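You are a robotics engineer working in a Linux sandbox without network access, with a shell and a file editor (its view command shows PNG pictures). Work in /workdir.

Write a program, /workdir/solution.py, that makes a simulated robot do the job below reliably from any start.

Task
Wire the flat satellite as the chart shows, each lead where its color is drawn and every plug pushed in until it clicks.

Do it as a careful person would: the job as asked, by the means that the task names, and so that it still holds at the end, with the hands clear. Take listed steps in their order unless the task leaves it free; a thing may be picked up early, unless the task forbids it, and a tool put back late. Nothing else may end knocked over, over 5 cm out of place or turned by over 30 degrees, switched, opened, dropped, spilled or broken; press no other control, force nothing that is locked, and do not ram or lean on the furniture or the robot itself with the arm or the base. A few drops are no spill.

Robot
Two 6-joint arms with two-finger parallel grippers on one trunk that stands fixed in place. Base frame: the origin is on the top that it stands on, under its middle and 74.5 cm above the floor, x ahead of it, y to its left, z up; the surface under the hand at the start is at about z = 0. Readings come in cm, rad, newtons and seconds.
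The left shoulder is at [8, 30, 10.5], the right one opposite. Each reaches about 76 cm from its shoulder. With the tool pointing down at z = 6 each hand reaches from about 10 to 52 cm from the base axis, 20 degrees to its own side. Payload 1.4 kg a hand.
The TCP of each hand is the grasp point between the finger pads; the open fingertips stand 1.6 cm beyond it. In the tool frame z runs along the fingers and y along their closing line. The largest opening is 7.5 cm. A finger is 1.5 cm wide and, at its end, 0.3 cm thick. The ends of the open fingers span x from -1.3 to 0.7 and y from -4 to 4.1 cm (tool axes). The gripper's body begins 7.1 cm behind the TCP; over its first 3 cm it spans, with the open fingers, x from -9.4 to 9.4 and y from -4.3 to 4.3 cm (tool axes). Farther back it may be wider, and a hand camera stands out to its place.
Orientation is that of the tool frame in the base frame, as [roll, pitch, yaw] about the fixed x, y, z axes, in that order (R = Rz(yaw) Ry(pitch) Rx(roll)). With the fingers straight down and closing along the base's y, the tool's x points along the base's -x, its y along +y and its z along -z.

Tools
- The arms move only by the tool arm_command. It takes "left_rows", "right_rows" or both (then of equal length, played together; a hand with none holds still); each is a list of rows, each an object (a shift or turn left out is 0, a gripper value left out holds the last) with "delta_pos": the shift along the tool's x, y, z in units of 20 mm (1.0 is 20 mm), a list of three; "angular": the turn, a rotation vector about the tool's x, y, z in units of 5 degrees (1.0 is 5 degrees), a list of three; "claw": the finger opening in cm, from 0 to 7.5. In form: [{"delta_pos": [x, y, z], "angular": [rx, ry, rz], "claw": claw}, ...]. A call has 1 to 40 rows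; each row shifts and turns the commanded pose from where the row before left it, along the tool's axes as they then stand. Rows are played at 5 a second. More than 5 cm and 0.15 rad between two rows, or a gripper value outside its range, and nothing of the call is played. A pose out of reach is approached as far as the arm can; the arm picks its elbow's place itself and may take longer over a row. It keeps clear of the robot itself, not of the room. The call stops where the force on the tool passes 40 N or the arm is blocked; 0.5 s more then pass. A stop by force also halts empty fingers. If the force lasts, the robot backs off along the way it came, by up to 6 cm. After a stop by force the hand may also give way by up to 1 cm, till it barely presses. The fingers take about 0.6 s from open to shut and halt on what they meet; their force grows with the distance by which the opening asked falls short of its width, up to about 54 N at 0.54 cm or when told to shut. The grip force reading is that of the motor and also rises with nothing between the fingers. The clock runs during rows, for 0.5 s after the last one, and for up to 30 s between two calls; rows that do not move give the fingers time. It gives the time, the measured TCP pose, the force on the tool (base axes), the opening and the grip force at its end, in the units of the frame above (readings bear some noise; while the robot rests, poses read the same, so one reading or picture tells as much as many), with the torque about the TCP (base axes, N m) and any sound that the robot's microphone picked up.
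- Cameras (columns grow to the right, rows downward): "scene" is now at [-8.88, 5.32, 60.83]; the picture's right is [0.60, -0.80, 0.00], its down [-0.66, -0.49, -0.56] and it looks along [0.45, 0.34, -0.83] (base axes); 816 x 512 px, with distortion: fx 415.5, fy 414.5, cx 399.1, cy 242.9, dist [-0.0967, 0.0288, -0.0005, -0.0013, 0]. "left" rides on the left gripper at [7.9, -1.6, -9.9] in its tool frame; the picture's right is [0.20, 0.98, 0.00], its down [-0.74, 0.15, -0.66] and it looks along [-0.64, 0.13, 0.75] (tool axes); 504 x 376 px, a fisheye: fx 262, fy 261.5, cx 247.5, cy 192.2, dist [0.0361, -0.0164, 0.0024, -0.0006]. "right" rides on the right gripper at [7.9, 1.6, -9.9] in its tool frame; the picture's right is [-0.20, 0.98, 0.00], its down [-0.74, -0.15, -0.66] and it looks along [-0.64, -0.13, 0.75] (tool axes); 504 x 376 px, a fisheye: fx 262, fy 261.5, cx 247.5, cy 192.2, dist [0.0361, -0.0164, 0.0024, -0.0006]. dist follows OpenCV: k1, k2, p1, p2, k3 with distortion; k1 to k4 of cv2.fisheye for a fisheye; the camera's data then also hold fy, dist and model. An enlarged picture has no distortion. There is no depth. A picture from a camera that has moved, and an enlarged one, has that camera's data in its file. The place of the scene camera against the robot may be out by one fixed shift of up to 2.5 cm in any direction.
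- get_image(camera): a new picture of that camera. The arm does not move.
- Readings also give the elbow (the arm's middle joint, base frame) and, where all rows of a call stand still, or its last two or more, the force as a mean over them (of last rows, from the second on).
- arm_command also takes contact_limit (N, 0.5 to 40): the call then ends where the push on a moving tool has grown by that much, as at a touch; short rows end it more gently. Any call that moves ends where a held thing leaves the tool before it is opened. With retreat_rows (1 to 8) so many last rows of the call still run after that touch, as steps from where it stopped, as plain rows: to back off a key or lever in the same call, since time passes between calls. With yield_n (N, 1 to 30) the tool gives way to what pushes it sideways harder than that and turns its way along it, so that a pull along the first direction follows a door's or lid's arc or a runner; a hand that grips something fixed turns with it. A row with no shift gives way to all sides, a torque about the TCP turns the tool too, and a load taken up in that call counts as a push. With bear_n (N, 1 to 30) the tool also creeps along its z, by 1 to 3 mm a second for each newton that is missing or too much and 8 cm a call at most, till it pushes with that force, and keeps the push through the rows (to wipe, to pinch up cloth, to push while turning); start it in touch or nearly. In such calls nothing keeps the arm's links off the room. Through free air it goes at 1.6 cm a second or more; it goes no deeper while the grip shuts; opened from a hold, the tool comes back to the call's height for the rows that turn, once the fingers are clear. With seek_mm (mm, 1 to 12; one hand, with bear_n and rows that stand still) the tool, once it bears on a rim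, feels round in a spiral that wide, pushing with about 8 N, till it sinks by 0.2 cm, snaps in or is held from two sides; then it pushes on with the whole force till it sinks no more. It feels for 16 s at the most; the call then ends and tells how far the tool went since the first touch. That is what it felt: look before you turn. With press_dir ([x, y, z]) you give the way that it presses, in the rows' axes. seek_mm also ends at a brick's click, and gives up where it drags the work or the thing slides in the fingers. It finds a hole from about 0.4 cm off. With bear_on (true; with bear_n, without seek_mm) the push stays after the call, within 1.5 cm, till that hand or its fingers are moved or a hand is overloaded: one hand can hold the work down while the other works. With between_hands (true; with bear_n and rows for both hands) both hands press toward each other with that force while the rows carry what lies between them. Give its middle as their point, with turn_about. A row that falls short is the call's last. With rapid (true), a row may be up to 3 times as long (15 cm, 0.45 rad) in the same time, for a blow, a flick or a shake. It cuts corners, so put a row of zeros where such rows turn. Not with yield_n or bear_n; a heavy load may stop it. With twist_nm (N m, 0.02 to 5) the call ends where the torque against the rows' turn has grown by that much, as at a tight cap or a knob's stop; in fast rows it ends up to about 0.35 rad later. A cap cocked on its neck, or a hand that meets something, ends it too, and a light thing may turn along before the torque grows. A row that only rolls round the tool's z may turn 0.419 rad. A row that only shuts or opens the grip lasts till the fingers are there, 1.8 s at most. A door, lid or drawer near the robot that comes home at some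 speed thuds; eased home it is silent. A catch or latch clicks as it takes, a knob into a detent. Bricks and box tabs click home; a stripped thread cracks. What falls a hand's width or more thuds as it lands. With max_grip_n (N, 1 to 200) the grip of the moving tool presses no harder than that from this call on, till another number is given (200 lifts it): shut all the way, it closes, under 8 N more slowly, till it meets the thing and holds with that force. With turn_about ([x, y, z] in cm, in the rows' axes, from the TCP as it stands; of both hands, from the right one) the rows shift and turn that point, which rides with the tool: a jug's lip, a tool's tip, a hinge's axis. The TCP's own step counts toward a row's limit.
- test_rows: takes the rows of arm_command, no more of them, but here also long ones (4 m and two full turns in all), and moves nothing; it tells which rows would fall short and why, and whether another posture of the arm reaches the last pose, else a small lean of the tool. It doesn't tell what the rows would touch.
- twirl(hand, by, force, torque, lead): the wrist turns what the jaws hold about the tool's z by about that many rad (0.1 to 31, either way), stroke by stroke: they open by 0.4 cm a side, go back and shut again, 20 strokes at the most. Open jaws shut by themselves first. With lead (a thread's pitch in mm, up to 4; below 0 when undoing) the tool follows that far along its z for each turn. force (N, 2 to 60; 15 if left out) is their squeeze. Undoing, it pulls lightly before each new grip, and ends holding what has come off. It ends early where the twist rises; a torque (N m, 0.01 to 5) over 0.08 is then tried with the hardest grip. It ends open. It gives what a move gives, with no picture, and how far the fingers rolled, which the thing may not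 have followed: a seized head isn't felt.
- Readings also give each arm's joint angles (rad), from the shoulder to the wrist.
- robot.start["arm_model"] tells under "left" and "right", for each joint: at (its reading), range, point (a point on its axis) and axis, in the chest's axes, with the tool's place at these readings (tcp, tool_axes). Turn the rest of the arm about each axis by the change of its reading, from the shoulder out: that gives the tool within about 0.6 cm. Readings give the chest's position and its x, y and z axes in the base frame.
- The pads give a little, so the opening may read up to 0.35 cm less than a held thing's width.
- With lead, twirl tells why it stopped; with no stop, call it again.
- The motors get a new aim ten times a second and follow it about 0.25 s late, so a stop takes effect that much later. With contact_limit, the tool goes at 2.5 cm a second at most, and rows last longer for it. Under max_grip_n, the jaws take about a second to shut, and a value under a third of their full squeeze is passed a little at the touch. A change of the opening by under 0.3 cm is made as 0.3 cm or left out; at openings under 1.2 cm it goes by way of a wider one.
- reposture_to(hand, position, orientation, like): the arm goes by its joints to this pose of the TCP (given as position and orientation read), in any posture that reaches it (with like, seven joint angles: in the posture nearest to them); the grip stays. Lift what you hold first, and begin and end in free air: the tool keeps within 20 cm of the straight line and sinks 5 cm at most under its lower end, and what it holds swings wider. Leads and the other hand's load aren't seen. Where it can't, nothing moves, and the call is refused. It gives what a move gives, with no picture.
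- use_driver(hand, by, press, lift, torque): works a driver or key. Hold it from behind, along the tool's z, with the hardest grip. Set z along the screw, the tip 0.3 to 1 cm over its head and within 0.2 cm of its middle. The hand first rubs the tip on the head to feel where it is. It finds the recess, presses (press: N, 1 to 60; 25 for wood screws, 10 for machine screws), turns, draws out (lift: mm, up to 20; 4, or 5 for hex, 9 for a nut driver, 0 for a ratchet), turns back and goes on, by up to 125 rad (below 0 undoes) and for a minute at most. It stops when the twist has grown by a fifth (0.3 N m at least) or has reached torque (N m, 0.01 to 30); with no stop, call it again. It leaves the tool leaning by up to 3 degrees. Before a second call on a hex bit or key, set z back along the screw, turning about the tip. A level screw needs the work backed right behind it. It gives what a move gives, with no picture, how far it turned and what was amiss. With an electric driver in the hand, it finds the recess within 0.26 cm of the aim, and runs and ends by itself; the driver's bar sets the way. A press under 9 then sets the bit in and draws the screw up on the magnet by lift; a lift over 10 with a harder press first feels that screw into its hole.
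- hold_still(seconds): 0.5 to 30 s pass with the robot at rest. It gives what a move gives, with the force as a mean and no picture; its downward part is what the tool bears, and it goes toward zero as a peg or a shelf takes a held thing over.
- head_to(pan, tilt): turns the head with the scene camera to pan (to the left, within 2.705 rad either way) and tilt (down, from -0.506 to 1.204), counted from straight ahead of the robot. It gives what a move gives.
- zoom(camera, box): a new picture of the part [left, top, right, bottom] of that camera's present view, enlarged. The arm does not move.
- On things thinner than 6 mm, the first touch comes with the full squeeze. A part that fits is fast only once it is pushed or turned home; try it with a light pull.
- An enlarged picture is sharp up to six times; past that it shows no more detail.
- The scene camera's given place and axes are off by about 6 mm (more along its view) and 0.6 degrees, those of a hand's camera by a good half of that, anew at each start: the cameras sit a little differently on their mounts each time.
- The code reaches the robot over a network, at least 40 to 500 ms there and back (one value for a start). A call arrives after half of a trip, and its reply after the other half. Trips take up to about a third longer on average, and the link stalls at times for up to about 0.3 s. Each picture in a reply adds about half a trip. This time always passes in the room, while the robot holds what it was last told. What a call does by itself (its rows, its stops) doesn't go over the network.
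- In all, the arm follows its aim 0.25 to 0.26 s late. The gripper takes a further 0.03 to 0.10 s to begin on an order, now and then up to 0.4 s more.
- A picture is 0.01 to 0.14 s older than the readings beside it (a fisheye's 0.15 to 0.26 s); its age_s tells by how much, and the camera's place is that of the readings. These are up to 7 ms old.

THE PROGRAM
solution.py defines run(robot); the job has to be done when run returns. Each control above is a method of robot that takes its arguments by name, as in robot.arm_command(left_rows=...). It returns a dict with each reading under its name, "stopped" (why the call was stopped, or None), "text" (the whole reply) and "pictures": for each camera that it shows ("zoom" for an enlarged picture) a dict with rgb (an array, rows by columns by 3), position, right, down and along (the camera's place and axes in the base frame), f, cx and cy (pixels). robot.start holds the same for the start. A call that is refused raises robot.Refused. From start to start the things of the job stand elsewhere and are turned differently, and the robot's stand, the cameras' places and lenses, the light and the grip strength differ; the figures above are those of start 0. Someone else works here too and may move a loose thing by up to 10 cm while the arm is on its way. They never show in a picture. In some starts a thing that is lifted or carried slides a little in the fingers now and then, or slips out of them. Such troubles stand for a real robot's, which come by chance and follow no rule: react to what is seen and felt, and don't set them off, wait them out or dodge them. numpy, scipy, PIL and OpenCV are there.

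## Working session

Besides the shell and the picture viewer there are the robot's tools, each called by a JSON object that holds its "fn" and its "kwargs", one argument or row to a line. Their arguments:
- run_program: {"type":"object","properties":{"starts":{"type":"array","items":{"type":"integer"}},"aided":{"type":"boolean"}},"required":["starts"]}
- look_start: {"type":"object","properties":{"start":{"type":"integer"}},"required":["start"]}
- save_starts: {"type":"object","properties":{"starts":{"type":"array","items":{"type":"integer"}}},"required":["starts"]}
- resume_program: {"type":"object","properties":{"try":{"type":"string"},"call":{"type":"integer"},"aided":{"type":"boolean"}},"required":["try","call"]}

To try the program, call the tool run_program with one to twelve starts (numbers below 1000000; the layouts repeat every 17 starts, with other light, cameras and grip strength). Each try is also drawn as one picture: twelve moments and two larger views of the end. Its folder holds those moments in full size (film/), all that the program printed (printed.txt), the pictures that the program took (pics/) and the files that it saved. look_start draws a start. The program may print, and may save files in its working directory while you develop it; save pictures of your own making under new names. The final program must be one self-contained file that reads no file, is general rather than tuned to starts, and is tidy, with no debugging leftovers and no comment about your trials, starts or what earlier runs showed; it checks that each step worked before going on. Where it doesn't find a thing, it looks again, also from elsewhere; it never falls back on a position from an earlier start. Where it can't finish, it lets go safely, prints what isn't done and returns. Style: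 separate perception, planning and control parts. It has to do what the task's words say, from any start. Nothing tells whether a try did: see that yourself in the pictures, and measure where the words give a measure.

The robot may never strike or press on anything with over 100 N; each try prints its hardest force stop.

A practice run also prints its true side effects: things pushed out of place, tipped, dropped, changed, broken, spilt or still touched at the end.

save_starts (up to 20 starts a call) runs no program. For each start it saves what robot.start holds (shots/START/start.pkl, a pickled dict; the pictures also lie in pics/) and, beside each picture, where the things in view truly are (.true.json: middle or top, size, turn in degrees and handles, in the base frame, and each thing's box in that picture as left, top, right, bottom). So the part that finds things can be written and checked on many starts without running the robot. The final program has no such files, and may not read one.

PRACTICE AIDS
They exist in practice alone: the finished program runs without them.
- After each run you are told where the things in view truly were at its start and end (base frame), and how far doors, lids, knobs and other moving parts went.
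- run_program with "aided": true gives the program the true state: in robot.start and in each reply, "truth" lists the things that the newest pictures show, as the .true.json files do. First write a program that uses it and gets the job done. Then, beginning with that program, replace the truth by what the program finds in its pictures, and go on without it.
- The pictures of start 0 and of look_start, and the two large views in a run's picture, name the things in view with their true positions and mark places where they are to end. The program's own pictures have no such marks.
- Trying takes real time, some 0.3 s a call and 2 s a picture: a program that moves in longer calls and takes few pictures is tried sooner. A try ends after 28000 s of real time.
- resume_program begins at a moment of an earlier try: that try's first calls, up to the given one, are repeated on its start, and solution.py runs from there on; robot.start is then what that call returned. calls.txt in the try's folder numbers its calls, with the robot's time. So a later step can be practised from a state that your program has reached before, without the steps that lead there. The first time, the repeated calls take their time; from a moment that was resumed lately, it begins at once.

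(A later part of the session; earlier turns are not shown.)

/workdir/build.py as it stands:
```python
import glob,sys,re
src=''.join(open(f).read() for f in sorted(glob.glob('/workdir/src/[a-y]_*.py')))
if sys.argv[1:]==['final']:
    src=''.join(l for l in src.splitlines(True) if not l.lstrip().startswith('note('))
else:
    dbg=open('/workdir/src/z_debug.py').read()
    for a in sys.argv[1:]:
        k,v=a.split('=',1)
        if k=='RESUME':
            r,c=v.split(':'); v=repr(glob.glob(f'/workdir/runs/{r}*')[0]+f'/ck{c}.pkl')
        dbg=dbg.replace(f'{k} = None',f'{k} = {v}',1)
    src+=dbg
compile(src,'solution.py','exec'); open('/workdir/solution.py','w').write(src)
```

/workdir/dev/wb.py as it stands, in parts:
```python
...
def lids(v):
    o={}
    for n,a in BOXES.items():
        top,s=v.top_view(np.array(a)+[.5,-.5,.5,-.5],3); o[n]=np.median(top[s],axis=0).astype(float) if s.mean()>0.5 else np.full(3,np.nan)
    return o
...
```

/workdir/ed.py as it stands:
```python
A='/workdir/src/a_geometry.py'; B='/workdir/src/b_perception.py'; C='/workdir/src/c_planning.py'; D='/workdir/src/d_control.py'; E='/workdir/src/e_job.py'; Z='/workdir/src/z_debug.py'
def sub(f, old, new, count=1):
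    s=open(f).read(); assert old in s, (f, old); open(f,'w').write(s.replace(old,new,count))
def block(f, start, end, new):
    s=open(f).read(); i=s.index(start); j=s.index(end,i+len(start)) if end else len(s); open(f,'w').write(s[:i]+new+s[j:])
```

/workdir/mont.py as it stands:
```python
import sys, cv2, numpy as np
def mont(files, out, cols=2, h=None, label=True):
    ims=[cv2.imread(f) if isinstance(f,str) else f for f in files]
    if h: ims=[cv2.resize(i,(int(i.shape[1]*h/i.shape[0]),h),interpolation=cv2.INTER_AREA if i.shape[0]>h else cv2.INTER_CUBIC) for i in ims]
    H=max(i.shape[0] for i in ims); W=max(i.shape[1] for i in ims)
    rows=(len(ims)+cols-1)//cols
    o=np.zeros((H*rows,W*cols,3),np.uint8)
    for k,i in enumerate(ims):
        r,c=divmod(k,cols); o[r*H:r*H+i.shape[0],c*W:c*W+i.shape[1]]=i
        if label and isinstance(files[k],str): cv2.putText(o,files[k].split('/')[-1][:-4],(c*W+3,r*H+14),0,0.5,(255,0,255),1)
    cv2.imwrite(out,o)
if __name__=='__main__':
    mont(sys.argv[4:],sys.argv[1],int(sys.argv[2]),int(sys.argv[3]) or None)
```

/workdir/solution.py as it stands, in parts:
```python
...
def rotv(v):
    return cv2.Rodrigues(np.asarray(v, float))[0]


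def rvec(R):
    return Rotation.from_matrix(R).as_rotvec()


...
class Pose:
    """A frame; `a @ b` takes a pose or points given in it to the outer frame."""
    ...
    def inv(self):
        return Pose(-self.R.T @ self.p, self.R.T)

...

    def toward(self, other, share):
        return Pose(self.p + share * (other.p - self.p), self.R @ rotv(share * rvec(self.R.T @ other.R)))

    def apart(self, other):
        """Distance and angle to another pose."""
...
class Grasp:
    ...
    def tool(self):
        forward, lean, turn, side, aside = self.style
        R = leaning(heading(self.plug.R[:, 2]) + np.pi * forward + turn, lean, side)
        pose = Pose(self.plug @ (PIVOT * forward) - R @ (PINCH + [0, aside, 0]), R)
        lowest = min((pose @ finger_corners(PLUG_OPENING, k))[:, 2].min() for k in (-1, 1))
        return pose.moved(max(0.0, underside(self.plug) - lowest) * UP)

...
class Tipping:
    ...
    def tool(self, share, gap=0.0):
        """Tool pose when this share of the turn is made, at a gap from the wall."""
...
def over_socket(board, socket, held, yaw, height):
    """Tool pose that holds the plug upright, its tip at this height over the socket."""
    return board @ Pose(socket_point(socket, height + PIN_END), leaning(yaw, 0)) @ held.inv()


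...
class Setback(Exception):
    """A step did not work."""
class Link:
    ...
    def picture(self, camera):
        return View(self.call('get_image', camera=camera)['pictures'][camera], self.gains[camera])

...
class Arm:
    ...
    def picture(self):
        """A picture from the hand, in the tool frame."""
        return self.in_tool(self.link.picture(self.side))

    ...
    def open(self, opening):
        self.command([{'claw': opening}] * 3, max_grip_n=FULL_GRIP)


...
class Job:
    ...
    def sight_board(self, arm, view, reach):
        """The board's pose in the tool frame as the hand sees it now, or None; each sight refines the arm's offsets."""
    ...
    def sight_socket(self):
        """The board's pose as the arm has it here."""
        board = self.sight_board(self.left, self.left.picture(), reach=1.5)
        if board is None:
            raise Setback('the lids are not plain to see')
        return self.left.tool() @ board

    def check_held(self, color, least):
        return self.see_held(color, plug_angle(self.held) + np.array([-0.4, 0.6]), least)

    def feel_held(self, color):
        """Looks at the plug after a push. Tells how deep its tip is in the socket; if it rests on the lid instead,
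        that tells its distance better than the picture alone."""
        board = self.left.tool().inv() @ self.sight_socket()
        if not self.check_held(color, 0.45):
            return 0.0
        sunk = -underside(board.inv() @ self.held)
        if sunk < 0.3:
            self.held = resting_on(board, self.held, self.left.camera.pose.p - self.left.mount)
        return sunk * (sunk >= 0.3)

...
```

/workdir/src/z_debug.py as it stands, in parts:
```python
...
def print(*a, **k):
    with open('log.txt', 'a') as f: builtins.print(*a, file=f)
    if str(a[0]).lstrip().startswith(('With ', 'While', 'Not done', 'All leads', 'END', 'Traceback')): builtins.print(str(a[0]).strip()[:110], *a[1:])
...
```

```bash
cd /workdir && tail -c +18001 src/e_job.py; cat src/z_debug.py
```

```text
h(self, pose, tip, lead, sunk=0.0):
        """Pushes the plug down from the pose in which its tip is level with the socket, the harder as long as it
        goes in; tells whether it clicked. It is known to be in by `sunk` already."""
        arm = self.left
        if sunk:
            pose = pose.moved(((arm.tool() @ tip - pose @ tip)[2] + sunk) * UP)
        depth = max(0.1, sunk)
        for force in (0, 2, 5, 8, 12, 16, 20, 24, 28, 32):
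            try:
                arm.press(pose.moved(-depth * UP), tip, lead, force)
            except Setback:
                if not arm.clicked():
                    raise
            miss = arm.tool() @ tip - pose @ tip
            depth = max(0.1, -miss[2])
            note('push', miss, arm.reading('force'), '%.1f' % force, arm.heard)
            if arm.clicked():
                return True
            stalled = force >= 8 and depth < np.interp(force, (8, 12, 32), (0.27, 0.42, 0.66))
            if stalled or np.linalg.norm(miss[:2]) > 0.5 + 0.6 * depth:
                break
        arm.press(pose.moved(-min(depth, 0.4) * UP), tip, lead, 1.0)
        return False

    def insert(self, color, socket, rounds):
        """Aims and pushes, as long as the plug stays upright enough in the fingers; tells whether it clicked."""
        arm, anchor = self.left, self.room.anchor(color)
        yaws = plan_insertions(arm.kin, self.room, self.held, socket)
        if not yaws:
            raise Setback(f'the hand cannot get at {socket}')
        yaw, lead = next((yaw for yaw in yaws if abs(yaw - yaws[0]) >= 0.3 * rounds), yaws[0]), np.zeros(6)
        note('yaw', socket, np.degrees(yaw).round())
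        self.travel(arm, arm.kin.joints(over_socket(self.room.board, socket, self.held, yaw, 2.0)), PLUG_OPENING, anchor)
        board, arm.heard = self.sight_socket(), ''
        self.check_held(color, 0.8)
        for tries, nudge in enumerate((0.0, 0.0, -0.14, 0.14)):
            if plug_angle(self.held) > MOST_LEAN:
                break
            lead = lead + arm.creep(over_socket(board, socket, self.held, yaw, 0.7), lead)
            board = self.sight_socket()
            if not tries:
                self.check_held(color, 0.8)
            pose = over_socket(board, socket, self.held, yaw, 0.0).moved(board.R @ Rz(yaw) @ [nudge, 0, 0])
            tip = self.held @ [0, 0, PIN_END]
            lead = self.aim_at(pose.moved(0.35 * UP), tip, lead)
            note('before push', color, socket, arm)
            if self.push(pose, tip, lead):
                return True
            sunk = self.feel_held(color)
            if sunk and self.push(pose, tip, lead, sunk):
                return True
            note('missed', color, socket, arm)
            arm.move([arm.joints(), arm.kin.joints(pose.moved(1.8 * UP))], step=1.0)
        return False

    def plug_in(self, color, socket):
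        """Takes the held plug from lying to clicked home, and lets it go."""
        for rounds in range(3):
            if plug_angle(self.held) > WORK_LEAN + 0.25:
                self.tip_upright(color, socket)
            if self.insert(color, socket, rounds):
                self.room.seated[socket] = color
                print(f'The {color} plug clicked into {socket}.')
                return self.let_go()
        raise Setback(f'the {color} plug did not click into {socket}')

    def let_go(self):
        """Eases the push, opens the fingers and draws them off the cable."""
        arm = self.left
        arm.press(arm.tool(), FINGER[0], np.zeros(6), 4.0)
        arm.open(PICK_OPENING)
        arm.move(plan_retreat(arm.kin, self.room, arm.tool()), step=2.0)

    # ------------------------------------------------------------------------------ plugs that stand in sockets

    def take_standing(self, socket):
        """Grips the plug that stands in this socket."""
        arm, room = self.left, self.room.without(socket)
        yaws = plan_insertions(arm.kin, room, STANDING_GRIP, socket)
        if not yaws:
            raise Setback(f'the hand cannot get at {socket}')
        self.travel(arm, plan_retreat(arm.kin, room, over_socket(room.board, socket, STANDING_GRIP, yaws[0], -1.0))[-1], PICK_OPENING + 1)
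        pose = over_socket(self.sight_socket(), socket, STANDING_GRIP, yaws[0], -1.0)
        arm.steer(arm.kin.pose(plan_retreat(arm.kin, room, pose)[0]), 0.4, tries=2)
        arm.steer(pose, 0.2)
        arm.grip(FULL_GRIP)
        note('standing', arm.tool().p - pose.p, arm.reading('width'), arm.reading('force'))
        if not arm.holds_plug():
            self.let_go()
            raise Setback(f'the fingers missed the plug in {socket}')
        self.held, arm.heard = STANDING_GRIP, ''

    def press_home(self, socket):
        """Pushes a plug that stands proud of its seat all the way in."""
        arm = self.left
        self.take_standing(socket)
        try:
            for force in (6, 12, 18, 24):
                arm.press(arm.tool(), self.held @ [0, 0, PIN_END], np.zeros(6), force)
                note('press home', arm.tool().p, arm.reading('force'), arm.heard)
        finally:
            self.let_go()

    def lay_anew(self, color):
        """Frees a lead whose loose plug cannot be got at: pulls its other plug, draws the lead out and plugs that in again."""
        arm, socket = self.left, next(socket for socket in self.wiring[color] if socket in self.room.seated)
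        self.take_standing(socket)
        start, self.room = arm.tool(), self.room.without(socket)
        self.taken = start @ self.held
        for force in (5, 9, 13, 17, 21, 25):
            arm.press(arm.tool(), self.held @ [0, 0, PIN_END], np.zeros(6), -force)
            note('pull', arm.tool().p - start.p, arm.reading('force'), arm.heard)
            if arm.tool().p[2] > start.p[2] + 1.2:
                break
        arm.move([arm.kin.joints(start.moved(3 * UP))], step=1.0)
        socket = self.next_socket(color)
        self.draw_out(color, socket, self.taken.p, HANGING_HEIGHT + 15)
        self.plug_in(color, socket)

    # ------------------------------------------------------------------------------------------ the whole job

    def empty_sockets(self, color):
        return [socket for socket in self.wiring[color] if socket not in self.room.seated]

    def next_socket(self, color):
        """The lead's empty socket that is farthest out on the side where the held plug lay."""
        return max(self.empty_sockets(color), key=lambda socket: self.room.side(self.taken.p) * SOCKETS[socket][1])

    def connect(self, color):
        """Finds a loose plug of this color and plugs it in."""
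        for _ in range(4):
            arm, grasp = self.find(color)
            note('grasp', arm.side, grasp.style, grasp.plug.p)
            if arm is self.right:
                self.park(self.left)
                if not arm.sights:
                    self.calibrate(arm, [(0, -14), (-3, -10), (6, -12)])
            self.failed_grasps.append(grasp)
            grasp = self.failed_grasps[-1] = self.close_in(arm, grasp, color)
            self.pick(arm, grasp, color)
            self.failed_grasps.clear()
            self.loose[color] = [plug for plug in self.loose[color] if plug is not grasp.plug] or self.loose[color]
            if arm is self.left and grasp.direct:
                socket, tail = self.next_socket(color), self.loose[color][0].p
                if self.room.anchor(color) is None and any(np.linalg.norm(self.expected_place(other) - tail) < 38 for other in self.other_loose_leads(color)):
                    self.draw_out(color, socket, tail, HANGING_HEIGHT + 7)
                return self.plug_in(color, socket)
            self.lay_down(arm, color)
            self.park(self.right)
        raise Setback(f'the {color} plug does not come to lie well')

    def recover(self, color):
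        """Sets down what a hand holds, and lifts the hands."""
        for arm in (self.right, self.left):
            try:
                if arm.holds_plug() and self.taken is not None:
                    arm.grip(FULL_GRIP)
                    self.lay_down(arm, color)
            except Setback as setback:
                print(f'While setting the plug down: {setback}.')
            try:
                if arm.reading('width') < PICK_OPENING - 0.3:
                    arm.open(PICK_OPENING)
                if arm.tool().p[2] < 10:
                    arm.move([near_joints(arm.kin, arm.tool().moved(4 * UP))])
                self.park(self.right)
            except Setback as setback:
                print(f'While lifting the hand: {setback}.')

    def inspect(self):
        """Takes the hands away, strikes off the plugs that are no longer in their sockets and gives those that stand proud."""
        self.park(self.right)
        self.park(self.left)
        middle = self.room.board @ [5, 0, 0]
        view = self.head.zoom(self.head.look_at(middle), middle, 85)
        board, spots = self.map.locate(view, self.room.board, 4.0)
        if spots < 16:
            raise Setback('the lids are not plain to see')
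        heights = {socket: look_into_socket(view.within(board), socket, color) for socket, color in self.room.seated.items()}
        note('inspect', {socket: height and round(height, 2) for socket, height in heights.items()})
        for socket in [socket for socket, height in heights.items() if height is None]:
            print(f'The {self.room.seated[socket]} plug has come out of {socket}.')
            self.room = self.room.without(socket)
        return [socket for socket in self.room.seated if heights[socket] > 0.1]

    def attempt(self, color, step, *arguments):
        """Does a step on this lead and tells whether it worked; if not, leaves the hands empty and free."""
        self.taken = None
        try:
            note('begin', color, self.empty_sockets(color), self)
            step(*arguments)
            return True
        except (Setback, ValueError, IndexError, cv2.error) as setback:
            note('trace', setback)
            print(f'With the {color} lead: {setback}.')
            self.recover(color)
            return False

    def wire(self, color):
        """Plugs in both ends of a lead, starting afresh after each setback."""
        setbacks, empty_handed = 0, 0
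        self.failed_walls.clear()
        while self.empty_sockets(color) and setbacks < 7:
            stuck = empty_handed >= 2 and self.room.anchor(color) is not None
            setbacks += not self.attempt(color, self.lay_anew if stuck else self.connect, color)
            empty_handed = empty_handed + 1 if self.taken is None and not stuck else 0

    def wire_all(self):
        """Wires the leads from the middle of the board outward, so that those already in are least in the way."""
        pressed, proud = [], list(SOCKETS)
        for _ in range(5):
            for color in sorted(self.wiring, key=lambda color: abs(sum(SOCKETS[name][1] for name in self.wiring[color]))):
                self.wire(color)
            try:
                proud = [socket for socket in self.inspect() if pressed.count(socket) < 2]
            except Setback as setback:
                print(f'While checking the sockets: {setback}.')
                self.recover(color)
                continue
            if not proud and len(self.room.seated) == len(SOCKETS):
                return print('All leads are plugged in.')
            for socket in proud:
                self.attempt(self.room.seated[socket], self.press_home, socket)
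            pressed += proud
        self.park(self.left)
        raise Setback('not seen to be home: ' + ', '.join(socket for socket in SOCKETS if socket in proud or socket not in self.room.seated))


def run(robot):
    job = Job(robot)
    try:
        job.prepare()
        job.wire_all()
    except Setback as setback:
        print(f'Not done: {setback}.')


# ---------------------------------------------------------------- development logging
import pickle, time, traceback, os
np.set_printoptions(precision=2, suppress=True, linewidth=250)
DBG = {'calls': 0, 'link': None, 'truth': [], 'moves': [], 'job': None, 't0': time.time()}
RESUME = None
STOP_AFTER = None
MAX_REAL = None
MAX_BEGINS = None
LOOK = None
SCRIPT = None
class Done(Exception): pass
import builtins
def print(*a, **k):
    with open('log.txt', 'a') as f: builtins.print(*a, file=f)
    if str(a[0]).lstrip().startswith(('With ', 'While', 'Not done', 'All leads', 'END', 'Traceback')): builtins.print(str(a[0]).strip()[:110], *a[1:])
def _pack(o):
    if isinstance(o, Link): return ('@link', o.gains)
    if type(o).__name__ in globals() and isinstance(globals()[type(o).__name__], type) and hasattr(o, '__dict__'): return ('@obj', type(o).__name__, _pack(o.__dict__))
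    if isinstance(o, dict): return {k: _pack(v) for k, v in o.items()}
    if isinstance(o, (list, tuple)): return type(o)(_pack(v) for v in o)
    return o
def _unpack(o, link):
    if isinstance(o, tuple) and o and isinstance(o[0], str) and o[0] == '@link':
        if len(o) > 1: link.gains = o[1]
        return link
    if isinstance(o, tuple) and o and isinstance(o[0], str) and o[0] == '@obj':
        x = object.__new__(globals()[o[1]]); x.__dict__.update(_unpack(o[2], link)); return x
    if isinstance(o, dict): return {k: _unpack(v, link) for k, v in o.items()}
    if isinstance(o, (list, tuple)): return type(o)(_unpack(v, link) for v in o)
    return o
def _true(color, near):
    ts = [t for t in DBG['truth'] if t['name'] == color + ' plug']
    return min(ts, key=lambda t: np.linalg.norm(np.array(t['centre']) - near)) if ts else None
def _ts(color, near):
    t = _true(color, near)
    return f" TRUE {t['centre']} yaw {t['yaw']-90:.0f} tilt {t['tilt']}" if t else ''
def note(kind, *a):
    t = f"{DBG['link'].readings['time_s']:.0f}s #{DBG['calls']}"
    if kind == 'move':
        arm = a[0]; DBG['moves'].append((arm.side, arm.aim.copy(), arm.joints() - arm.kin.offsets)); return
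    if kind == 'begin':
        pickle.dump((_pack(a[2]), DBG['calls'], {k: v for k, v in DBG['link'].readings.items() if k != 'pictures'}), open(f"ck{DBG['calls']}.pkl", 'wb')); pickle.dump(DBG['moves'], open('moves.pkl', 'wb'))
        print(t, '=========', a[0], a[1], 'real %.0f' % (time.time() - DBG['t0']), flush=True)
        DBG['begins'] = DBG.get('begins', 0) + 1
        if MAX_REAL and time.time() - DBG['t0'] > MAX_REAL or MAX_BEGINS and DBG['begins'] > MAX_BEGINS + len(a[2].room.seated): raise Done
        if STOP_AFTER is not None and len(a[2].room.seated) >= STOP_AFTER: raise Done
    elif kind == 'sight':
        arm, board, spots = a; B = board and arm.tool() @ board; G = DBG['job'].room.board
        print(t, 'sight', spots, *((B @ (G.inv() @ arm.tool().p) - arm.tool().p, np.degrees(rvec(B.R @ G.R.T))) if B else ()))
    elif kind in ('hand sees', 'head sees'):
        print(t, kind, a[0], *[f"{p.p} yaw {np.degrees(heading(p.R[:, 2])):.0f} s{s:.2f}" + _ts(a[0], p.p) + ';' for p, s in a[1]], '' if a[1] else [x['centre'] for x in DBG['truth'] if x['name'] == a[0] + ' plug'])
    elif kind == 'down': print(t, 'down err', a[0].tool().p - a[1].p, 'held', a[2].p, 'th %.0f' % np.degrees(plug_angle(a[2])), 'F', a[0].reading('force'))
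    elif kind == 'refine': print(t, 'refine', a[1].p, 'd', a[1].p - a[2].p, 'yaw %.0f rise %.0f' % (np.degrees(heading(a[1].R[:, 2])), np.degrees(np.arcsin(a[1].R[2, 2]))), a[3], _ts(a[0], a[1].p))
    elif kind == 'held':
        W = a[3].tool() @ a[1]
        print(t, 'held', a[1].p, 'th %.1f' % np.degrees(plug_angle(a[1])), a[2], 'w', a[3].reading('width'), 'at', W.p, 'tilt %.0f' % np.degrees(np.arccos(-W.R[2, 2])) + _ts(a[0], W.p))
    elif kind == 'tip': print(t, ' tip err', a[0].tool().p - a[1].p, 'lag', np.degrees(a[0].lag()).round(1), 'w', a[0].reading('width'))
    elif kind == 'look':
        if LOOK:
            job = a[0]; job.head.look_at(job.left.tool().p * [1, 1, 0] + [0, 0, 14])
            print(t, 'look', job.left.tool().p, [(x['name'][0], x['centre'], x['yaw'] - 90, x['tilt']) for x in DBG['truth'] if x['name'].endswith('plug') and x['tilt'] > 5 or x['name'] == a[1] + ' plug'])
    elif kind == 'trace':
        if not isinstance(a[0], Setback): print(traceback.format_exc())
    elif kind == 'push': print(t, ' push', a[0], 'F', *a[1:])
    elif kind in ('before push', 'missed'):
        print(t, kind, _ts(a[0], a[2].tool().p))
    else: print(t, kind, *a)
_call = Link.call
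def _logged(self, control, **arguments):
    DBG['calls'] += 1; DBG['link'] = self
    reply = _call(self, control, **arguments)
    if reply.get('truth'):
        DBG['truth'] = reply['truth']
        for x in reply['truth']:
            if x['name'].endswith('plug') and x['tilt'] < 12 and x['centre'][2] < 5.5:
                key = (x['name'], round(x['centre'][0] / 2), round(x['centre'][1] / 2)); old = DBG.setdefault('z', {}).get(key); DBG['z'][key] = x['centre'][2]
                if old is not None and x['centre'][2] > old + 0.05: print('   RAISED #%d' % DBG['calls'], x['name'], x['centre'])
    if reply.get('heard') and 'snap' not in reply['heard']: print('   heard', reply['heard'])
    extra = [l for l in reply['text'].split('\n') if control == 'arm_command' and not l.startswith(('left_', 'right_', 'chest', 'head', 'time_s', 'heard')) and 'joints allow' not in l and 'stops so far' not in l]
    if extra: print('   #%d' % DBG['calls'], extra)
    return reply
Link.call = _logged
_init = Job.__init__
def _job(self, robot):
    _init(self, robot); DBG['job'] = self; DBG['link'] = self.link
Job.__init__ = _job
_run = run
def run(robot):
    try:
        if RESUME:
            link = Link(robot); state, DBG['calls'], old = pickle.load(open(RESUME, 'rb')); link.readings = {**old, **link.readings}
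            job = DBG['job'] = _unpack(state, link); DBG['link'] = link; job.wire_all()
        elif SCRIPT:
            job = Job(robot); job.prepare(); globals()[SCRIPT](job)
        else: _run(robot)
    except Done: pass
    except Exception: traceback.print_exc(); print(traceback.format_exc())
    print('\n' * 3 + 'END seated', len(DBG['job'].room.seated), 'real %.0f' % (time.time() - DBG['t0']))

def t_orange(job):
    job.attempt('orange', job.connect, 'orange')
    if job.room.anchor('orange') is not None: job.attempt('orange', job.lay_anew, 'orange')
    job.wire('orange')
    job.attempt('orange', job.press_home, 'COMPUTER POWER')
    job.plugs_from_hand(job.left, 'red')
    job.inspect()
```

```bash
cd /workdir && ls runs | tail -14; ls runs/026_start111* | head -20; grep -n "With the\|=====\|yaw POWER\|yaw BATT\|sight" runs/026_start111*/log.txt | sed -n 1,400p | grep -B3 -A1 "lids are not" | cut -c1-160
```

```text
025_start8
025_start9
026_start102
026_start103
026_start104
026_start105
026_start106
026_start107
026_start109
026_start111
026_start112
026_start113
026_start116
026_start117
calls.txt
ck155.pkl
ck16.pkl
ck195.pkl
ck249.pkl
ck286.pkl
ck339.pkl
ck382.pkl
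ck421.pkl
ck463.pkl
ck507.pkl
ck558.pkl
ck57.pkl
ck601.pkl
ck640.pkl
ck663.pkl
ck676.pkl
ck98.pkl
film
film.png
361:744s #445 sight 22 [ 0.05  0.06 -0.05] [ 0.11  0.19 -0.27]
363:747s #448 sight 19 [ 0.05  0.12 -0.05] [-0.07  0.37 -0.28]
372:761s #457 sight 0
373:With the red lead: the lids are not plain to see.
375:772s #463 ========= red ['POWER BAT', 'BATTERY OUT'] real 1912
--
391:811s #488 sight 24 [ 0.02  0.04 -0.02] [ 0.26  0.08 -0.19]
393:813s #491 sight 18 [ 0.08  0.08 -0.05] [ 0.21  0.7  -0.09]
402:827s #500 sight 0
403:With the red lead: the lids are not plain to see.
405:840s #507 ========= red ['POWER BAT', 'BATTERY OUT'] real 2104
--
421:881s #534 sight 23 [ 0.05  0.02 -0.02] [ 0.22  0.19 -0.26]
423:883s #537 sight 20 [ 0.1   0.03 -0.01] [ 0.31  0.87 -0.21]
437:912s #552 sight 0
438:With the red lead: the lids are not plain to see.
440:923s #558 ========= red ['POWER BAT', 'BATTERY OUT'] real 2336
--
455:965s #583 sight 26 [-0.02  0.05 -0.04] [ 0.22 -0.03 -0.19]
457:968s #586 sight 22 [ 0.01  0.08 -0.09] [ 0.18  0.05 -0.03]
466:982s #595 sight 15 [-0.12  0.04  0.06] [ 0.76 -0.74  0.25]
467:With the red lead: the lids are not plain to see.
469:993s #601 ========= red ['POWER BAT', 'BATTERY OUT'] real 2509
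```

```bash
cd /workdir && grep -h "With the\|While" runs/026_*/log.txt | sed 's/With the [a-z]* lead: //; s/red\|green\|blue\|orange\|yellow/X/' | cut -c1-90 | sort | uniq -c | sort -rn; cat dev/pics.py
```

```text
     18 the plug does not turn upright in this grip.
      4 the lids are not plain to see.
      4 the X plug is not where it was seen.
      2 the left arm fell short.
      1 the left arm stopped in row 14 (left hand): the arm was blocked (arm near the robot's body
      1 no X plug was found where it can be taken.
"""pics.py cols h RUN:call ... -> montage (pictures at or after the call if call ends with +)"""
import sys,glob,os
sys.path.insert(0,'/workdir')
from mont import mont
import cv2
def pic(spec):
    r,c=spec.split(':'); d=glob.glob('/workdir/runs/'+r)[0]
    calls=[l.split() for l in open(d+'/calls.txt')]
    pc=[int(c[0]) for c in calls if len(c)>3 and c[3] in('zoom','get_image')]
    pics=[p for p in sorted(glob.glob(d+'/pics/*.png'),key=lambda p:int(os.path.basename(p).split('_')[0])) if not os.path.basename(p).startswith('000')]
    assert len(pc)==len(pics),(len(pc),len(pics))
    i=min(i for i,k in enumerate(pc) if k>=int(c[:-1])) if c.endswith('+') else max(i for i,k in enumerate(pc) if k<=int(c))
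    return pics[i],f'{r} #{pc[i]}'
if __name__=='__main__':
    ims=[]
    for s in sys.argv[3:]:
        f,l=pic(s); im=cv2.imread(f); cv2.putText(im,l,(4,16),0,0.55,(255,0,255),2); ims.append(im)
    mont(ims,'/workdir/v/a.png',int(sys.argv[1]),int(sys.argv[2]))
```

```bash
cd /workdir && sed -n 345,480p runs/026_start111*/log.txt | cut -c1-190; python3 dev/pics.py 3 376 026_start111:445 026_start111:448 026_start111:457 026_start111:500 026_start111:552 026_start111:595
```

```text
706s #421 ========= red ['POWER BAT', 'BATTERY OUT'] real 1742
709s #423 sight 50 [-0.15  0.08  0.16] [0.61 0.66 0.14]
709s #423 offsets [ 0.16 -0.59  0.02 -2.07  2.64  3.81] [24.49 19.63  3.6 ]
709s #423 hand sees red [22.82 44.6   0.58] yaw -96 s0.43 TRUE [22.1, 44.3, 0.8] yaw -94 tilt 90; [ 8.79 54.75  0.66] yaw -152 s0.22 TRUE [8.3, 54.5, 0.8] yaw -159 tilt 90; 
709s #423 grasp left (True, -0.1, 0, 0, 0) [22.82 44.6   0.58]
713s #425 sight 0
713s #425 hand sees red [22.7  44.65  0.49] yaw -94 s0.57 TRUE [22.1, 44.3, 0.8] yaw -94 tilt 90; [ 8.42 55.07  0.52] yaw -153 s0.39 TRUE [8.3, 54.5, 0.8] yaw -159 tilt 90; 
715s #427 refine [22.65 44.65  0.66] d [-0.05 -0.    0.17] yaw -93 rise 5 [0.9  0.33 1.  ]  TRUE [22.1, 44.3, 0.8] yaw -94 tilt 90
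718s #429 down err [0.1  0.18 0.36] held [0.99 0.1  1.26] th 89 F [0.2, 2.4, 10.5]
722s #432 wall (0.5, 18.2, 1.8207963267948966, 0.62)
726s #434 held [1.04 0.19 1.37] th 90.5 [0.93 0.55 0.88] w 1.33 at [23.88 40.87  6.58] tilt 59 TRUE [23.3, 40.4, 6.7] yaw -86 tilt 56
732s #438  tip err [-0.18  0.63 -0.38] lag [-0.  -0.2 -1.   1.5 -2.2 -0.2] w 1.42
734s #439  tip err [-0.01  0.18  0.01] lag [-0.3 -0.4 -1.   1.5 -3.  -0.5] w 1.43
735s #440  tip err [ 0.1  -0.07  0.04] lag [-0.5 -0.2 -1.1  1.7 -3.  -0.7] w 1.44
739s #443 held [0.24 0.19 2.14] th 16.9 [0.92 0.51 0.8 ] w 1.35 at [24.03 39.77  7.64] tilt 1 TRUE [23.5, 39.2, 7.8] yaw -88 tilt 1
739s #443 yaw POWER BAT 5.0
744s #445 sight 22 [ 0.05  0.06 -0.05] [ 0.11  0.19 -0.27]
744s #446 held [0.23 0.13 2.23] th 18.2 [0.93 0.44 0.8 ] w 1.35 at [35.85 35.35  8.17] tilt 1 TRUE [34.7, 35.0, 8.4] yaw -186 tilt 1
747s #448 sight 19 [ 0.05  0.12 -0.05] [-0.07  0.37 -0.28]
747s #449 held [0.15 0.13 2.38] th 19.1 [0.82 0.53 1.  ] w 1.35 at [35.97 35.25  6.37] tilt 1 TRUE [34.6, 34.8, 6.7] yaw -187 tilt 1
750s #450 aim [0.04 0.07 0.09]
750s #450 before push  TRUE [34.7, 35.0, 6.6] yaw -187 tilt 2
752s #451  push [ 0.09  0.02 -0.07] F [-3.9, -0.1, -1.2] 0.0 
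753s #452  push [-0.09 -0.06 -0.3 ] F [-0.4, 0.2, 2.0] 2.0 
754s #453  push [-0.1  -0.06 -0.32] F [2.5, 1.3, 7.3] 5.0 
756s #454  push [-0.13 -0.06 -0.34] F [0.4, 0.5, 9.1] 8.0 
757s #455  push [-0.15 -0.11 -0.38] F [0.8, 0.5, 13.9] 12.0 
761s #457 sight 0
With the red lead: the lids are not plain to see.
763s #458 lay [23.67 48.06  3.77] -176.11384953505427
772s #463 ========= red ['POWER BAT', 'BATTERY OUT'] real 1912
774s #465 sight 33 [-0.14 -0.    0.13] [0.69 0.49 0.17]
774s #465 hand sees red [23.01 41.23  0.54] yaw -133 s0.49 TRUE [22.3, 40.9, 0.7] yaw -133 tilt 90; [22.29 46.71  0.6 ] yaw 153 s0.31 TRUE [21.6, 46.2, 0.9] yaw -206 tilt 86; 
774s #465 grasp left (True, -0.1, 0, 0, 0) [23.01 41.23  0.54]
777s #467 sight 27 [-0.21  0.13  0.02] [ 0.66  0.48 -0.11]
777s #467 hand sees red [22.97 41.22  0.5 ] yaw -132 s0.58 TRUE [22.3, 40.9, 0.7] yaw -133 tilt 90; [22.24 46.73  0.5 ] yaw 149 s0.37 TRUE [21.6, 46.2, 0.9] yaw -206 tilt 86; 
779s #469 refine [23.02 41.36  0.35] d [ 0.05  0.13 -0.16] yaw -132 rise -2 [0.82 0.34 1.  ]  TRUE [22.3, 40.9, 0.7] yaw -133 tilt 90
783s #472 down err [0.1  0.12 0.54] held [ 0.95 -0.01  1.5 ] th 83 F [3.4, 2.6, 21.1]
789s #475 wall (0.5, 18.2, 1.8207963267948966, 0.62)
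793s #477 held [1.02 0.22 1.31] th 89.6 [0.82 0.35 0.83] w 1.35 at [23.84 40.76  6.83] tilt 64 TRUE [23.3, 40.4, 7.0] yaw -77 tilt 60
799s #481  tip err [-0.22  0.61 -0.38] lag [-0.3 -0.2 -1.   1.3 -2.2 -0.4] w 1.42
801s #482  tip err [ 0.02  0.26 -0.02] lag [-0.1 -0.3 -1.1  1.7 -2.7 -0. ] w 1.44
802s #483  tip err [ 0.11 -0.09  0.08] lag [-0.3 -0.1 -1.   1.7 -2.6 -0.4] w 1.44
   RAISED #484 red plug [24.2, 38.1, 5.1]
806s #486 held [0.25 0.2  2.06] th 16.6 [0.74 0.46 0.8 ] w 1.35 at [24.29 39.59  7.66] tilt 1 TRUE [23.8, 39.1, 7.8] yaw -88 tilt 0
806s #486 yaw POWER BAT 5.0
811s #488 sight 24 [ 0.02  0.04 -0.02] [ 0.26  0.08 -0.19]
811s #489 held [0.24 0.09 2.15] th 17.6 [0.87 0.41 1.  ] w 1.35 at [35.87 35.22  7.99] tilt 1 TRUE [34.7, 34.9, 8.2] yaw -186 tilt 0
813s #491 sight 18 [ 0.08  0.08 -0.05] [ 0.21  0.7  -0.09]
813s #492 held [0.13 0.11 2.33] th 18.7 [0.85 0.5  0.73] w 1.35 at [35.94 35.32  6.27] tilt 1 TRUE [34.6, 34.9, 6.6] yaw -187 tilt 1
816s #493 aim [0.05 0.   0.27]
816s #493 before push  TRUE [34.7, 34.9, 6.8] yaw -186 tilt 2
818s #494  push [0.1  0.03 0.07] F [-0.5, 1.5, 1.9] 0.0 
820s #495  push [-0.07 -0.03 -0.29] F [1.3, 0.8, 4.0] 2.0 
821s #496  push [-0.09 -0.04 -0.31] F [1.6, 1.0, 8.7] 5.0 
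822s #497  push [-0.12 -0.04 -0.34] F [1.5, 1.7, 11.0] 8.0 
824s #498  push [-0.15 -0.04 -0.36] F [0.1, 0.2, 13.6] 12.0 
827s #500 sight 0
With the red lead: the lids are not plain to see.
829s #501 lay [23.63 48.08  3.75] -175.8813386789528
840s #507 ========= red ['POWER BAT', 'BATTERY OUT'] real 2104
842s #509 sight 32 [-0.14  0.01  0.07] [0.73 0.28 0.12]
842s #509 hand sees red [32.36 43.7   0.69] yaw -98 s0.29 TRUE [31.6, 43.3, 0.9] yaw -185 tilt 96; [21.78 50.2   0.57] yaw -137 s0.12 TRUE [21.2, 49.8, 0.8] yaw 42 tilt 90; 
842s #509 grasp left (True, -0.1, 0, 0, 0) [32.36 43.7   0.69]
846s #511 sight 0
846s #511 hand sees red [32.22 43.71  0.57] yaw -96 s0.55 TRUE [31.6, 43.3, 0.9] yaw -185 tilt 96; [21.56 50.16  0.57] yaw -132 s0.41 TRUE [21.2, 49.8, 0.8] yaw 42 tilt 90; 
847s #513 refine [32.21 43.75  0.58] d [-0.01  0.04  0.02] yaw -96 rise 8 [0.91 0.21 1.  ]  TRUE [31.6, 43.3, 0.9] yaw -184 tilt 96
853s #517 down err [0.25 0.27 0.51] held [1.09 0.24 1.34] th 93 F [0.8, 2.4, 14.1]
858s #520 wall (0.5, 18.2, 1.8207963267948966, 0.62)
862s #522 held [1.31 0.2  1.2 ] th 90.1 [0.85 0.5  0.83] w 1.34 at [23.97 40.72  6.63] tilt 55 TRUE [23.4, 40.3, 6.7] yaw 13 tilt 51
868s #526  tip err [-0.25  0.49 -0.45] lag [ 0.  -0.2 -1.4  1.8 -2.  -0.1] w 1.42
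869s #527  tip err [0.01 0.15 0.05] lag [-0.1 -0.1 -1.4  1.9 -2.7  0. ] w 1.44
871s #528  tip err [0.09 0.2  0.04] lag [-0.1  0.  -1.5  2.3 -3.1 -0.2] w 1.44
872s #529  tip err [ 0.15 -0.13  0.12] lag [-0.2  0.2 -1.3  2.3 -2.6 -0.5] w 1.44
876s #532 held [0.44 0.2  2.2 ] th 19.6 [0.86 0.52 0.74] w 1.35 at [24.07 39.85  7.26] tilt 2 TRUE [23.6, 39.2, 7.5] yaw 1 tilt 2
876s #532 yaw POWER BAT -5.0
881s #534 sight 23 [ 0.05  0.02 -0.02] [ 0.22  0.19 -0.26]
881s #535 held [0.52 0.07 2.08] th 19.7 [0.93 0.43 0.8 ] w 1.35 at [35.75 35.29  8.19] tilt 1 TRUE [34.6, 35.0, 8.3] yaw -107 tilt 1
883s #537 sight 20 [ 0.1   0.03 -0.01] [ 0.31  0.87 -0.21]
883s #538 held [0.26 0.14 2.58] th 23.4 [0.83 0.3  0.6 ] w 1.35 at [36.39 35.33  6.35] tilt 3 TRUE [34.8, 35.0, 6.9] yaw -109 tilt 1
887s #539 aim [-0.03 -0.02 -0.23]
887s #539 before push  TRUE [34.4, 34.9, 6.5] yaw -108 tilt 4
888s #540  push [0.05 0.03 0.06] F [-0.3, -0.2, 2.1] 0.0 
889s #541  push [-0.18 -0.06 -0.34] F [-0.5, 0.1, 1.5] 2.0 
891s #542  push [-0.34 -0.08 -0.52] F [2.0, 0.0, 6.3] 5.0 
892s #543  push [-0.36 -0.13 -0.56] F [0.7, -0.1, 10.1] 8.0 
894s #544  push [-0.4 -0.1 -0.6] F [0.5, -0.9, 13.3] 12.0 
895s #545  push [-0.47 -0.15 -0.62] F [-0.5, 0.4, 17.9] 16.0 
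897s #546  push [-0.76 -0.17 -0.91] F [1.4, 0.4, 20.9] 20.0 
898s #547  push [-0.9  -0.21 -1.15] F [1.1, 0.8, 26.0] 24.0 
900s #548  push [-0.94 -0.25 -1.19] F [1.2, 0.7, 31.3] 28.0 
902s #549  push [-1.   -0.26 -1.24] F [0.3, 0.7, 35.0] 32.0 
912s #552 sight 0
With the red lead: the lids are not plain to see.
914s #553 lay [26.3  50.25  3.75] 172.91626540030597
923s #558 ========= red ['POWER BAT', 'BATTERY OUT'] real 2336
926s #560 sight 19 [-0.13  0.16 -0.02] [ 0.22  0.35 -0.04]
926s #560 hand sees red [24.34 47.69  0.63] yaw 169 s0.25 TRUE [23.8, 47.2, 0.8] yaw -15 tilt 90; [21.21 51.85  0.61] yaw -138 s0.21 TRUE [20.7, 51.5, 0.8] yaw 42 tilt 90; 
926s #560 grasp left (True, -0.1, 0, 0, 0) [24.34 47.69  0.63]
930s #562 sight 33 [-0.02  0.15  0.07] [ 0.4   0.72 -0.46]
930s #562 hand sees red [24.53 47.56  0.54] yaw 165 s0.52 TRUE [23.8, 47.2, 0.8] yaw -15 tilt 90; [21.41 51.8   0.66] yaw -137 s0.51 TRUE [20.7, 51.5, 0.8] yaw 42 tilt 90; 
932s #564 refine [24.6  47.59  0.58] d [0.07 0.04 0.04] yaw 165 rise 3 [0.99 0.17 1.  ]  TRUE [23.8, 47.2, 0.8] yaw -15 tilt 90
936s #567 down err [ 0.1  -0.02  0.45] held [ 0.89 -0.02  1.39] th 87 F [4.0, -0.9, 17.3]
941s #570 wall (0.5, 18.2, 1.8207963267948966, 0.62)
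947s #572 held [1.1  0.22 1.41] th 89.7 [0.89 0.58 1.  ] w 1.34 at [23.93 40.69  6.66] tilt 60 TRUE [23.4, 40.2, 6.8] yaw 72 tilt 57
953s #576  tip err [-0.22  0.56 -0.42] lag [-0.3 -0.2 -1.2  1.5 -2.1 -0.4] w 1.42
955s #577  tip err [0.01 0.44 0.08] lag [-0.5 -0.2 -1.2  1.7 -3.7 -0.8] w 1.43
956s #578  tip err [ 0.3  -0.3   0.11] lag [-0.5  0.2 -1.2  2.1 -2.4 -0.9] w 1.44
960s #581 held [0.16 0.16 2.26] th 13.8 [0.98 0.59 0.8 ] w 1.35 at [24.27 39.76  7.53] tilt 4 TRUE [23.8, 39.2, 7.7] yaw 30 tilt 3
960s #581 yaw POWER BAT 5.0
965s #583 sight 26 [-0.02  0.05 -0.04] [ 0.22 -0.03 -0.19]
965s #584 held [0.2  0.07 2.26] th 14.1 [0.84 0.43 0.78] w 1.33 at [35.81 35.17  8.11] tilt 1 TRUE [34.8, 34.8, 8.2] yaw -68 tilt 1
968s #586 sight 22 [ 0.01  0.08 -0.09] [ 0.18  0.05 -0.03]
968s #587 held [0.15 0.09 2.46] th 15.2 [0.85 0.48 0.86] w 1.35 at [36.11 35.21  6.59] tilt 1 TRUE [35.0, 34.8, 6.9] yaw -69 tilt 1
971s #588 aim [-0.07  0.1  -0.16]
973s #589 aim [ 0.   -0.06  0.03]
973s #589 before push  TRUE [34.8, 34.9, 6.5] yaw -69 tilt 1
975s #590  push [ 0.15 -0.03  0.05] F [-0.4, 1.4, 1.6] 0.0 
976s #591  push [-0.04 -0.08 -0.21] F [-0.9, 1.7, 2.6] 2.0 
978s #592  push [-0.05 -0.09 -0.23] F [-1.4, -0.4, 7.0] 5.0 
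979s #593  push [-0.07 -0.12 -0.25] F [2.0, 0.3, 10.1] 8.0 
982s #595 sight 15 [-0.12  0.04  0.06] [ 0.76 -0.74  0.25]
With the red lead: the lids are not plain to see.
984s #596 lay [26.15 50.33  3.94] 172.38840892869888
993s #601 ========= red ['POWER BAT', 'BATTERY OUT'] real 2509
996s #603 sight 22 [-0.16  0.08  0.02] [ 0.42 -0.02  0.22]
996s #603 hand sees red [24.92 47.67  0.61] yaw 163 s0.34 TRUE [24.3, 47.2, 0.8] yaw -20 tilt 90; [21.42 52.46  0.6 ] yaw -145 s0.14 TRUE [20.9, 52.0, 0.8] yaw 35 tilt 90; 
996s #603 grasp left (True, -0.1, 0, 0, 0) [24.92 47.67  0.61]
1000s #605 sight 28 [0.06 0.15 0.15] [ 0.64  0.76 -0.75]
1000s #605 hand sees red [25.05 47.53  0.54] yaw 160 s0.61 TRUE [24.3, 47.2, 0.8] yaw -20 tilt 90; [21.58 52.34  0.89] yaw -144 s0.54 TRUE [20.9, 52.0, 0.8] yaw 35 tilt 90; 
1002s #607 refine [25.17 47.54  0.43] d [ 0.12  0.01 -0.11] yaw 160 rise 1 [0.98 0.15 1.  ]  TRUE [24.3, 47.2, 0.8] yaw -20 tilt 90
1006s #610 down err [0.13 0.07 0.52] held [ 0.88 -0.13  1.49] th 86 F [4.3, -1.3, 18.1]
1012s #613 wall (0.5, 18.2, 1.8207963267948966, 0.62)
1017s #615 held [1.17 0.22 1.38] th 89.9 [0.91 0.58 0.86] w 1.35 at [23.64 40.57  6.55] tilt 62 TRUE [23.1, 40.1, 6.7] yaw 85 tilt 58
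1023s #619  tip err [-0.22  0.48 -0.45] lag [-0.8  0.2 -1.8  1.9 -2.1 -1. ] w 1.42
1025s #620  tip err [-0.04  0.54  0.04] lag [-0.5  0.1 -1.8  2.2 -3.4 -1.1] w 1.42
```

View /workdir/v/a.png

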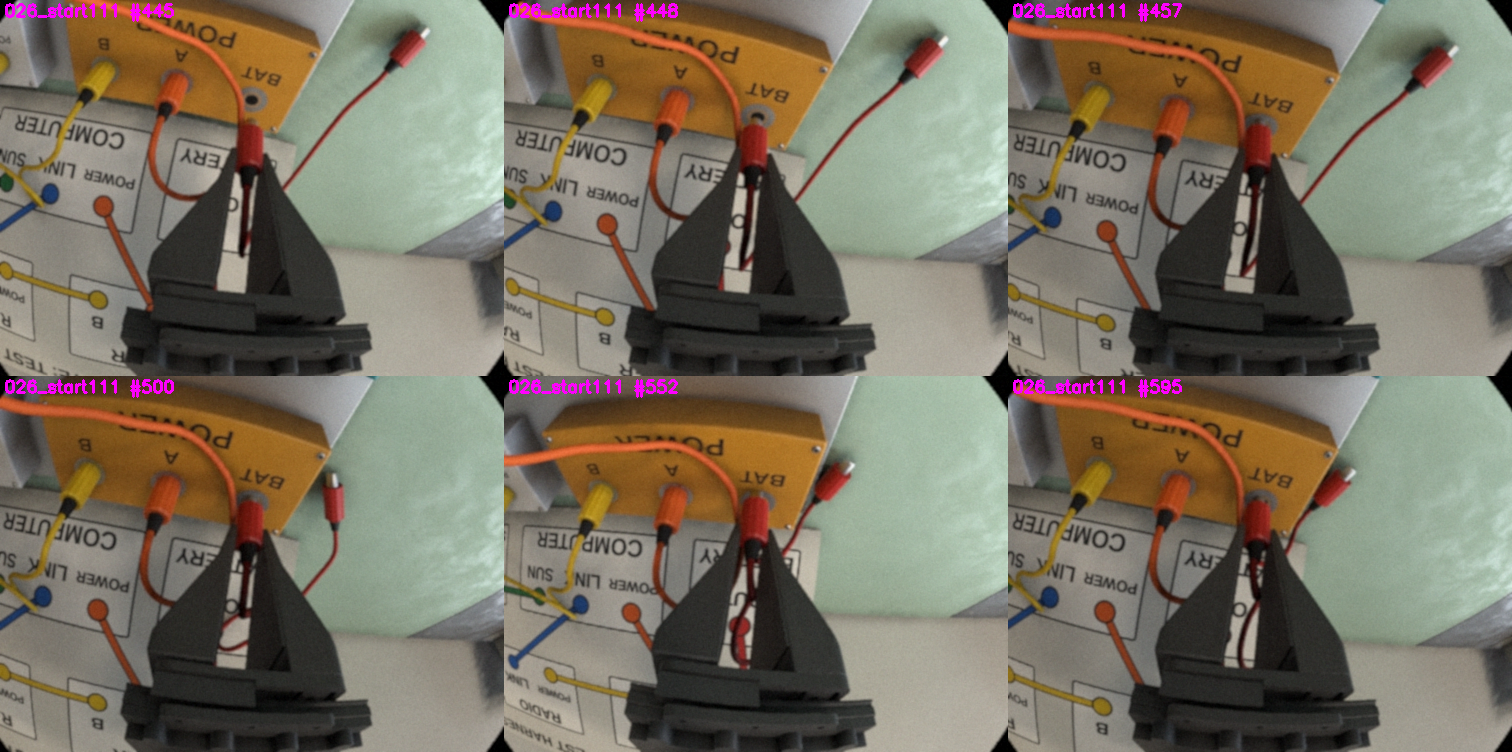

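```bash
cd /workdir && cp -r src src_026 && cat > /tmp/e1.py <<'EOF'
from ed import *
sub(E,'''        """The board's pose as the arm has it here."""
        board = self.sight_board(self.left, self.left.picture(), reach=1.5)
        if board is None:
            raise Setback('the lids are not plain to see')
        return self.left.tool() @ board
''','''        """The board's pose as the arm has it here; None if cables hide too much of the lids."""
        board = self.sight_board(self.left, self.left.picture(), reach=1.5)
        return board and self.left.tool() @ board
''')
sub(E,'''    def feel_held(self, color):''','''    def feel_held(self, color, board):''')
sub(E,'''        board = self.left.tool().inv() @ self.sight_socket()
''','''        board = self.left.tool().inv() @ (self.sight_socket() or board)
''')
sub(E,'''        board, arm.heard = self.sight_socket(), ''
        self.check_held(color, 0.8)
''','''        board, arm.heard = self.sight_socket(), ''
        if board is None:
            return False
        self.check_held(color, 0.8)
''')
sub(E,'''            board = self.sight_socket()
            if not tries:''','''            board = self.sight_socket() or board
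            if not tries:''')
sub(E,'''self.feel_held(color)
''','''self.feel_held(color, board)
''')
sub(E,'''over_socket(self.sight_socket(), socket,''','''over_socket(self.sight_socket() or room.board, socket,''')
EOF
PYTHONPATH=. python3 /tmp/e1.py && python3 build.py final && cat > dev/unused.py <<'EOF'
import ast,sys,collections
src=open('/workdir/solution.py').read(); t=ast.parse(src)
names=collections.Counter()
for n in ast.walk(t):
    if isinstance(n,ast.Name) and isinstance(n.ctx,ast.Load): names[n.id]+=1
    if isinstance(n,ast.Attribute) and isinstance(n.ctx,ast.Load): names[n.attr]+=1
for n in ast.walk(t):
    if isinstance(n,(ast.FunctionDef,ast.ClassDef)) and not names[n.name] and not n.name.startswith('__'): print('unused def',n.name)
    if isinstance(n,ast.Attribute) and isinstance(n.ctx,ast.Store) and not names[n.attr]: print('unused attr',n.attr,n.lineno)
    if isinstance(n,ast.FunctionDef):
        st={x.id for x in ast.walk(n) if isinstance(x,ast.Name) and isinstance(x.ctx,ast.Store)}|{a.arg for a in n.args.args}
        ld={x.id for x in ast.walk(n) if isinstance(x,ast.Name) and isinstance(x.ctx,ast.Load)}
        for v in st-ld-{'_','self'}: print('unused local',n.name,v)
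for n in t.body:
    if isinstance(n,ast.Assign):
        for x in ast.walk(n):
            if isinstance(x,ast.Name) and isinstance(x.ctx,ast.Store) and not names[x.id]: print('unused global',x.id)
    if isinstance(n,(ast.Import,ast.ImportFrom)):
        for a in n.names:
            if not names[a.asname or a.name]: print('unused import',a.name)
print('longest line',max(map(len,src.splitlines())), 'note' in src, 'truth' in src)
EOF
python3 dev/unused.py; grep -n "^\s*#\|  # " solution.py | grep -v "=====\|-----" | cut -c1-170
```

```text
unused def run
unused def toward
longest line 158 False False
16:# The things of the job, and geometry
19:# Board frame: origin in the COMPUTER LINK socket on the lids, x to the back, y to the left.
20:# The sockets are listed as the chart draws them: back row, then front row, each from left to right.
35:# Plug frame: origin in the middle of the colored body, z toward the pin.
38:# Hue range in degrees and least saturation of each lead color.
42:# One finger near its end, in the tool frame; y counts outward from its pad.
125:    STIFFNESS = np.array([8000, 8000, 8000, 1000, 1000, 1000])  # N cm per rad
181:# Perception
704:# Planning
708:PIVOT = np.array([0.0, 0.0, -1.0])  # the point that a lightly held plug turns about, in the plug frame
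709:PINCH = np.array([-0.15, 0.0, 0.8])  # where that point is to lie between the pads, in the tool frame
710:WORK_LEAN, MOST_LEAN = 0.31, 0.76  # how far the hand should lean, and may lean, when the plug in it is upright
712:STANDING_GRIP = Pose([0.0, 0.0, 1.3], Ry(WORK_LEAN))  # how a plug that stands in a socket is taken, in the tool frame
713:LEAD_REACH = 25.0  # how far one plug of a lead may be taken from the other
714:HANGING_HEIGHT = 30.0  # height of the hand at which a lead held by one plug just touches the table
715:# Places on the sides of the boxes, in the board frame, each with the way that the side faces.
994:    LENGTH, DEPTH = 3.15, 1.25  # from the grip to the tip, and from the lid down to the tip
1058:# Control
1115:    CREEP = np.array([0.02, 0.012, 0.02, 0.02, 0.03, 0.035])  # more than each joint's play from friction
1237:# The job
1251:        self.taken = self.held = None  # the plug in the hand: its pose where it lay, and in the tool frame
```

```bash
cd /workdir && cat > /tmp/e2.py <<'EOF'
from ed import *
sub(A,'''    def toward(self, other, share):
        return Pose(self.p + share * (other.p - self.p), self.R @ rotv(share * rvec(self.R.T @ other.R)))

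''','')
EOF
PYTHONPATH=. python3 /tmp/e2.py && python3 build.py final && python3 dev/unused.py && cp -r src src_027 && cp solution.py final_027.py
```

```text
unused def run
longest line 158 False False
```

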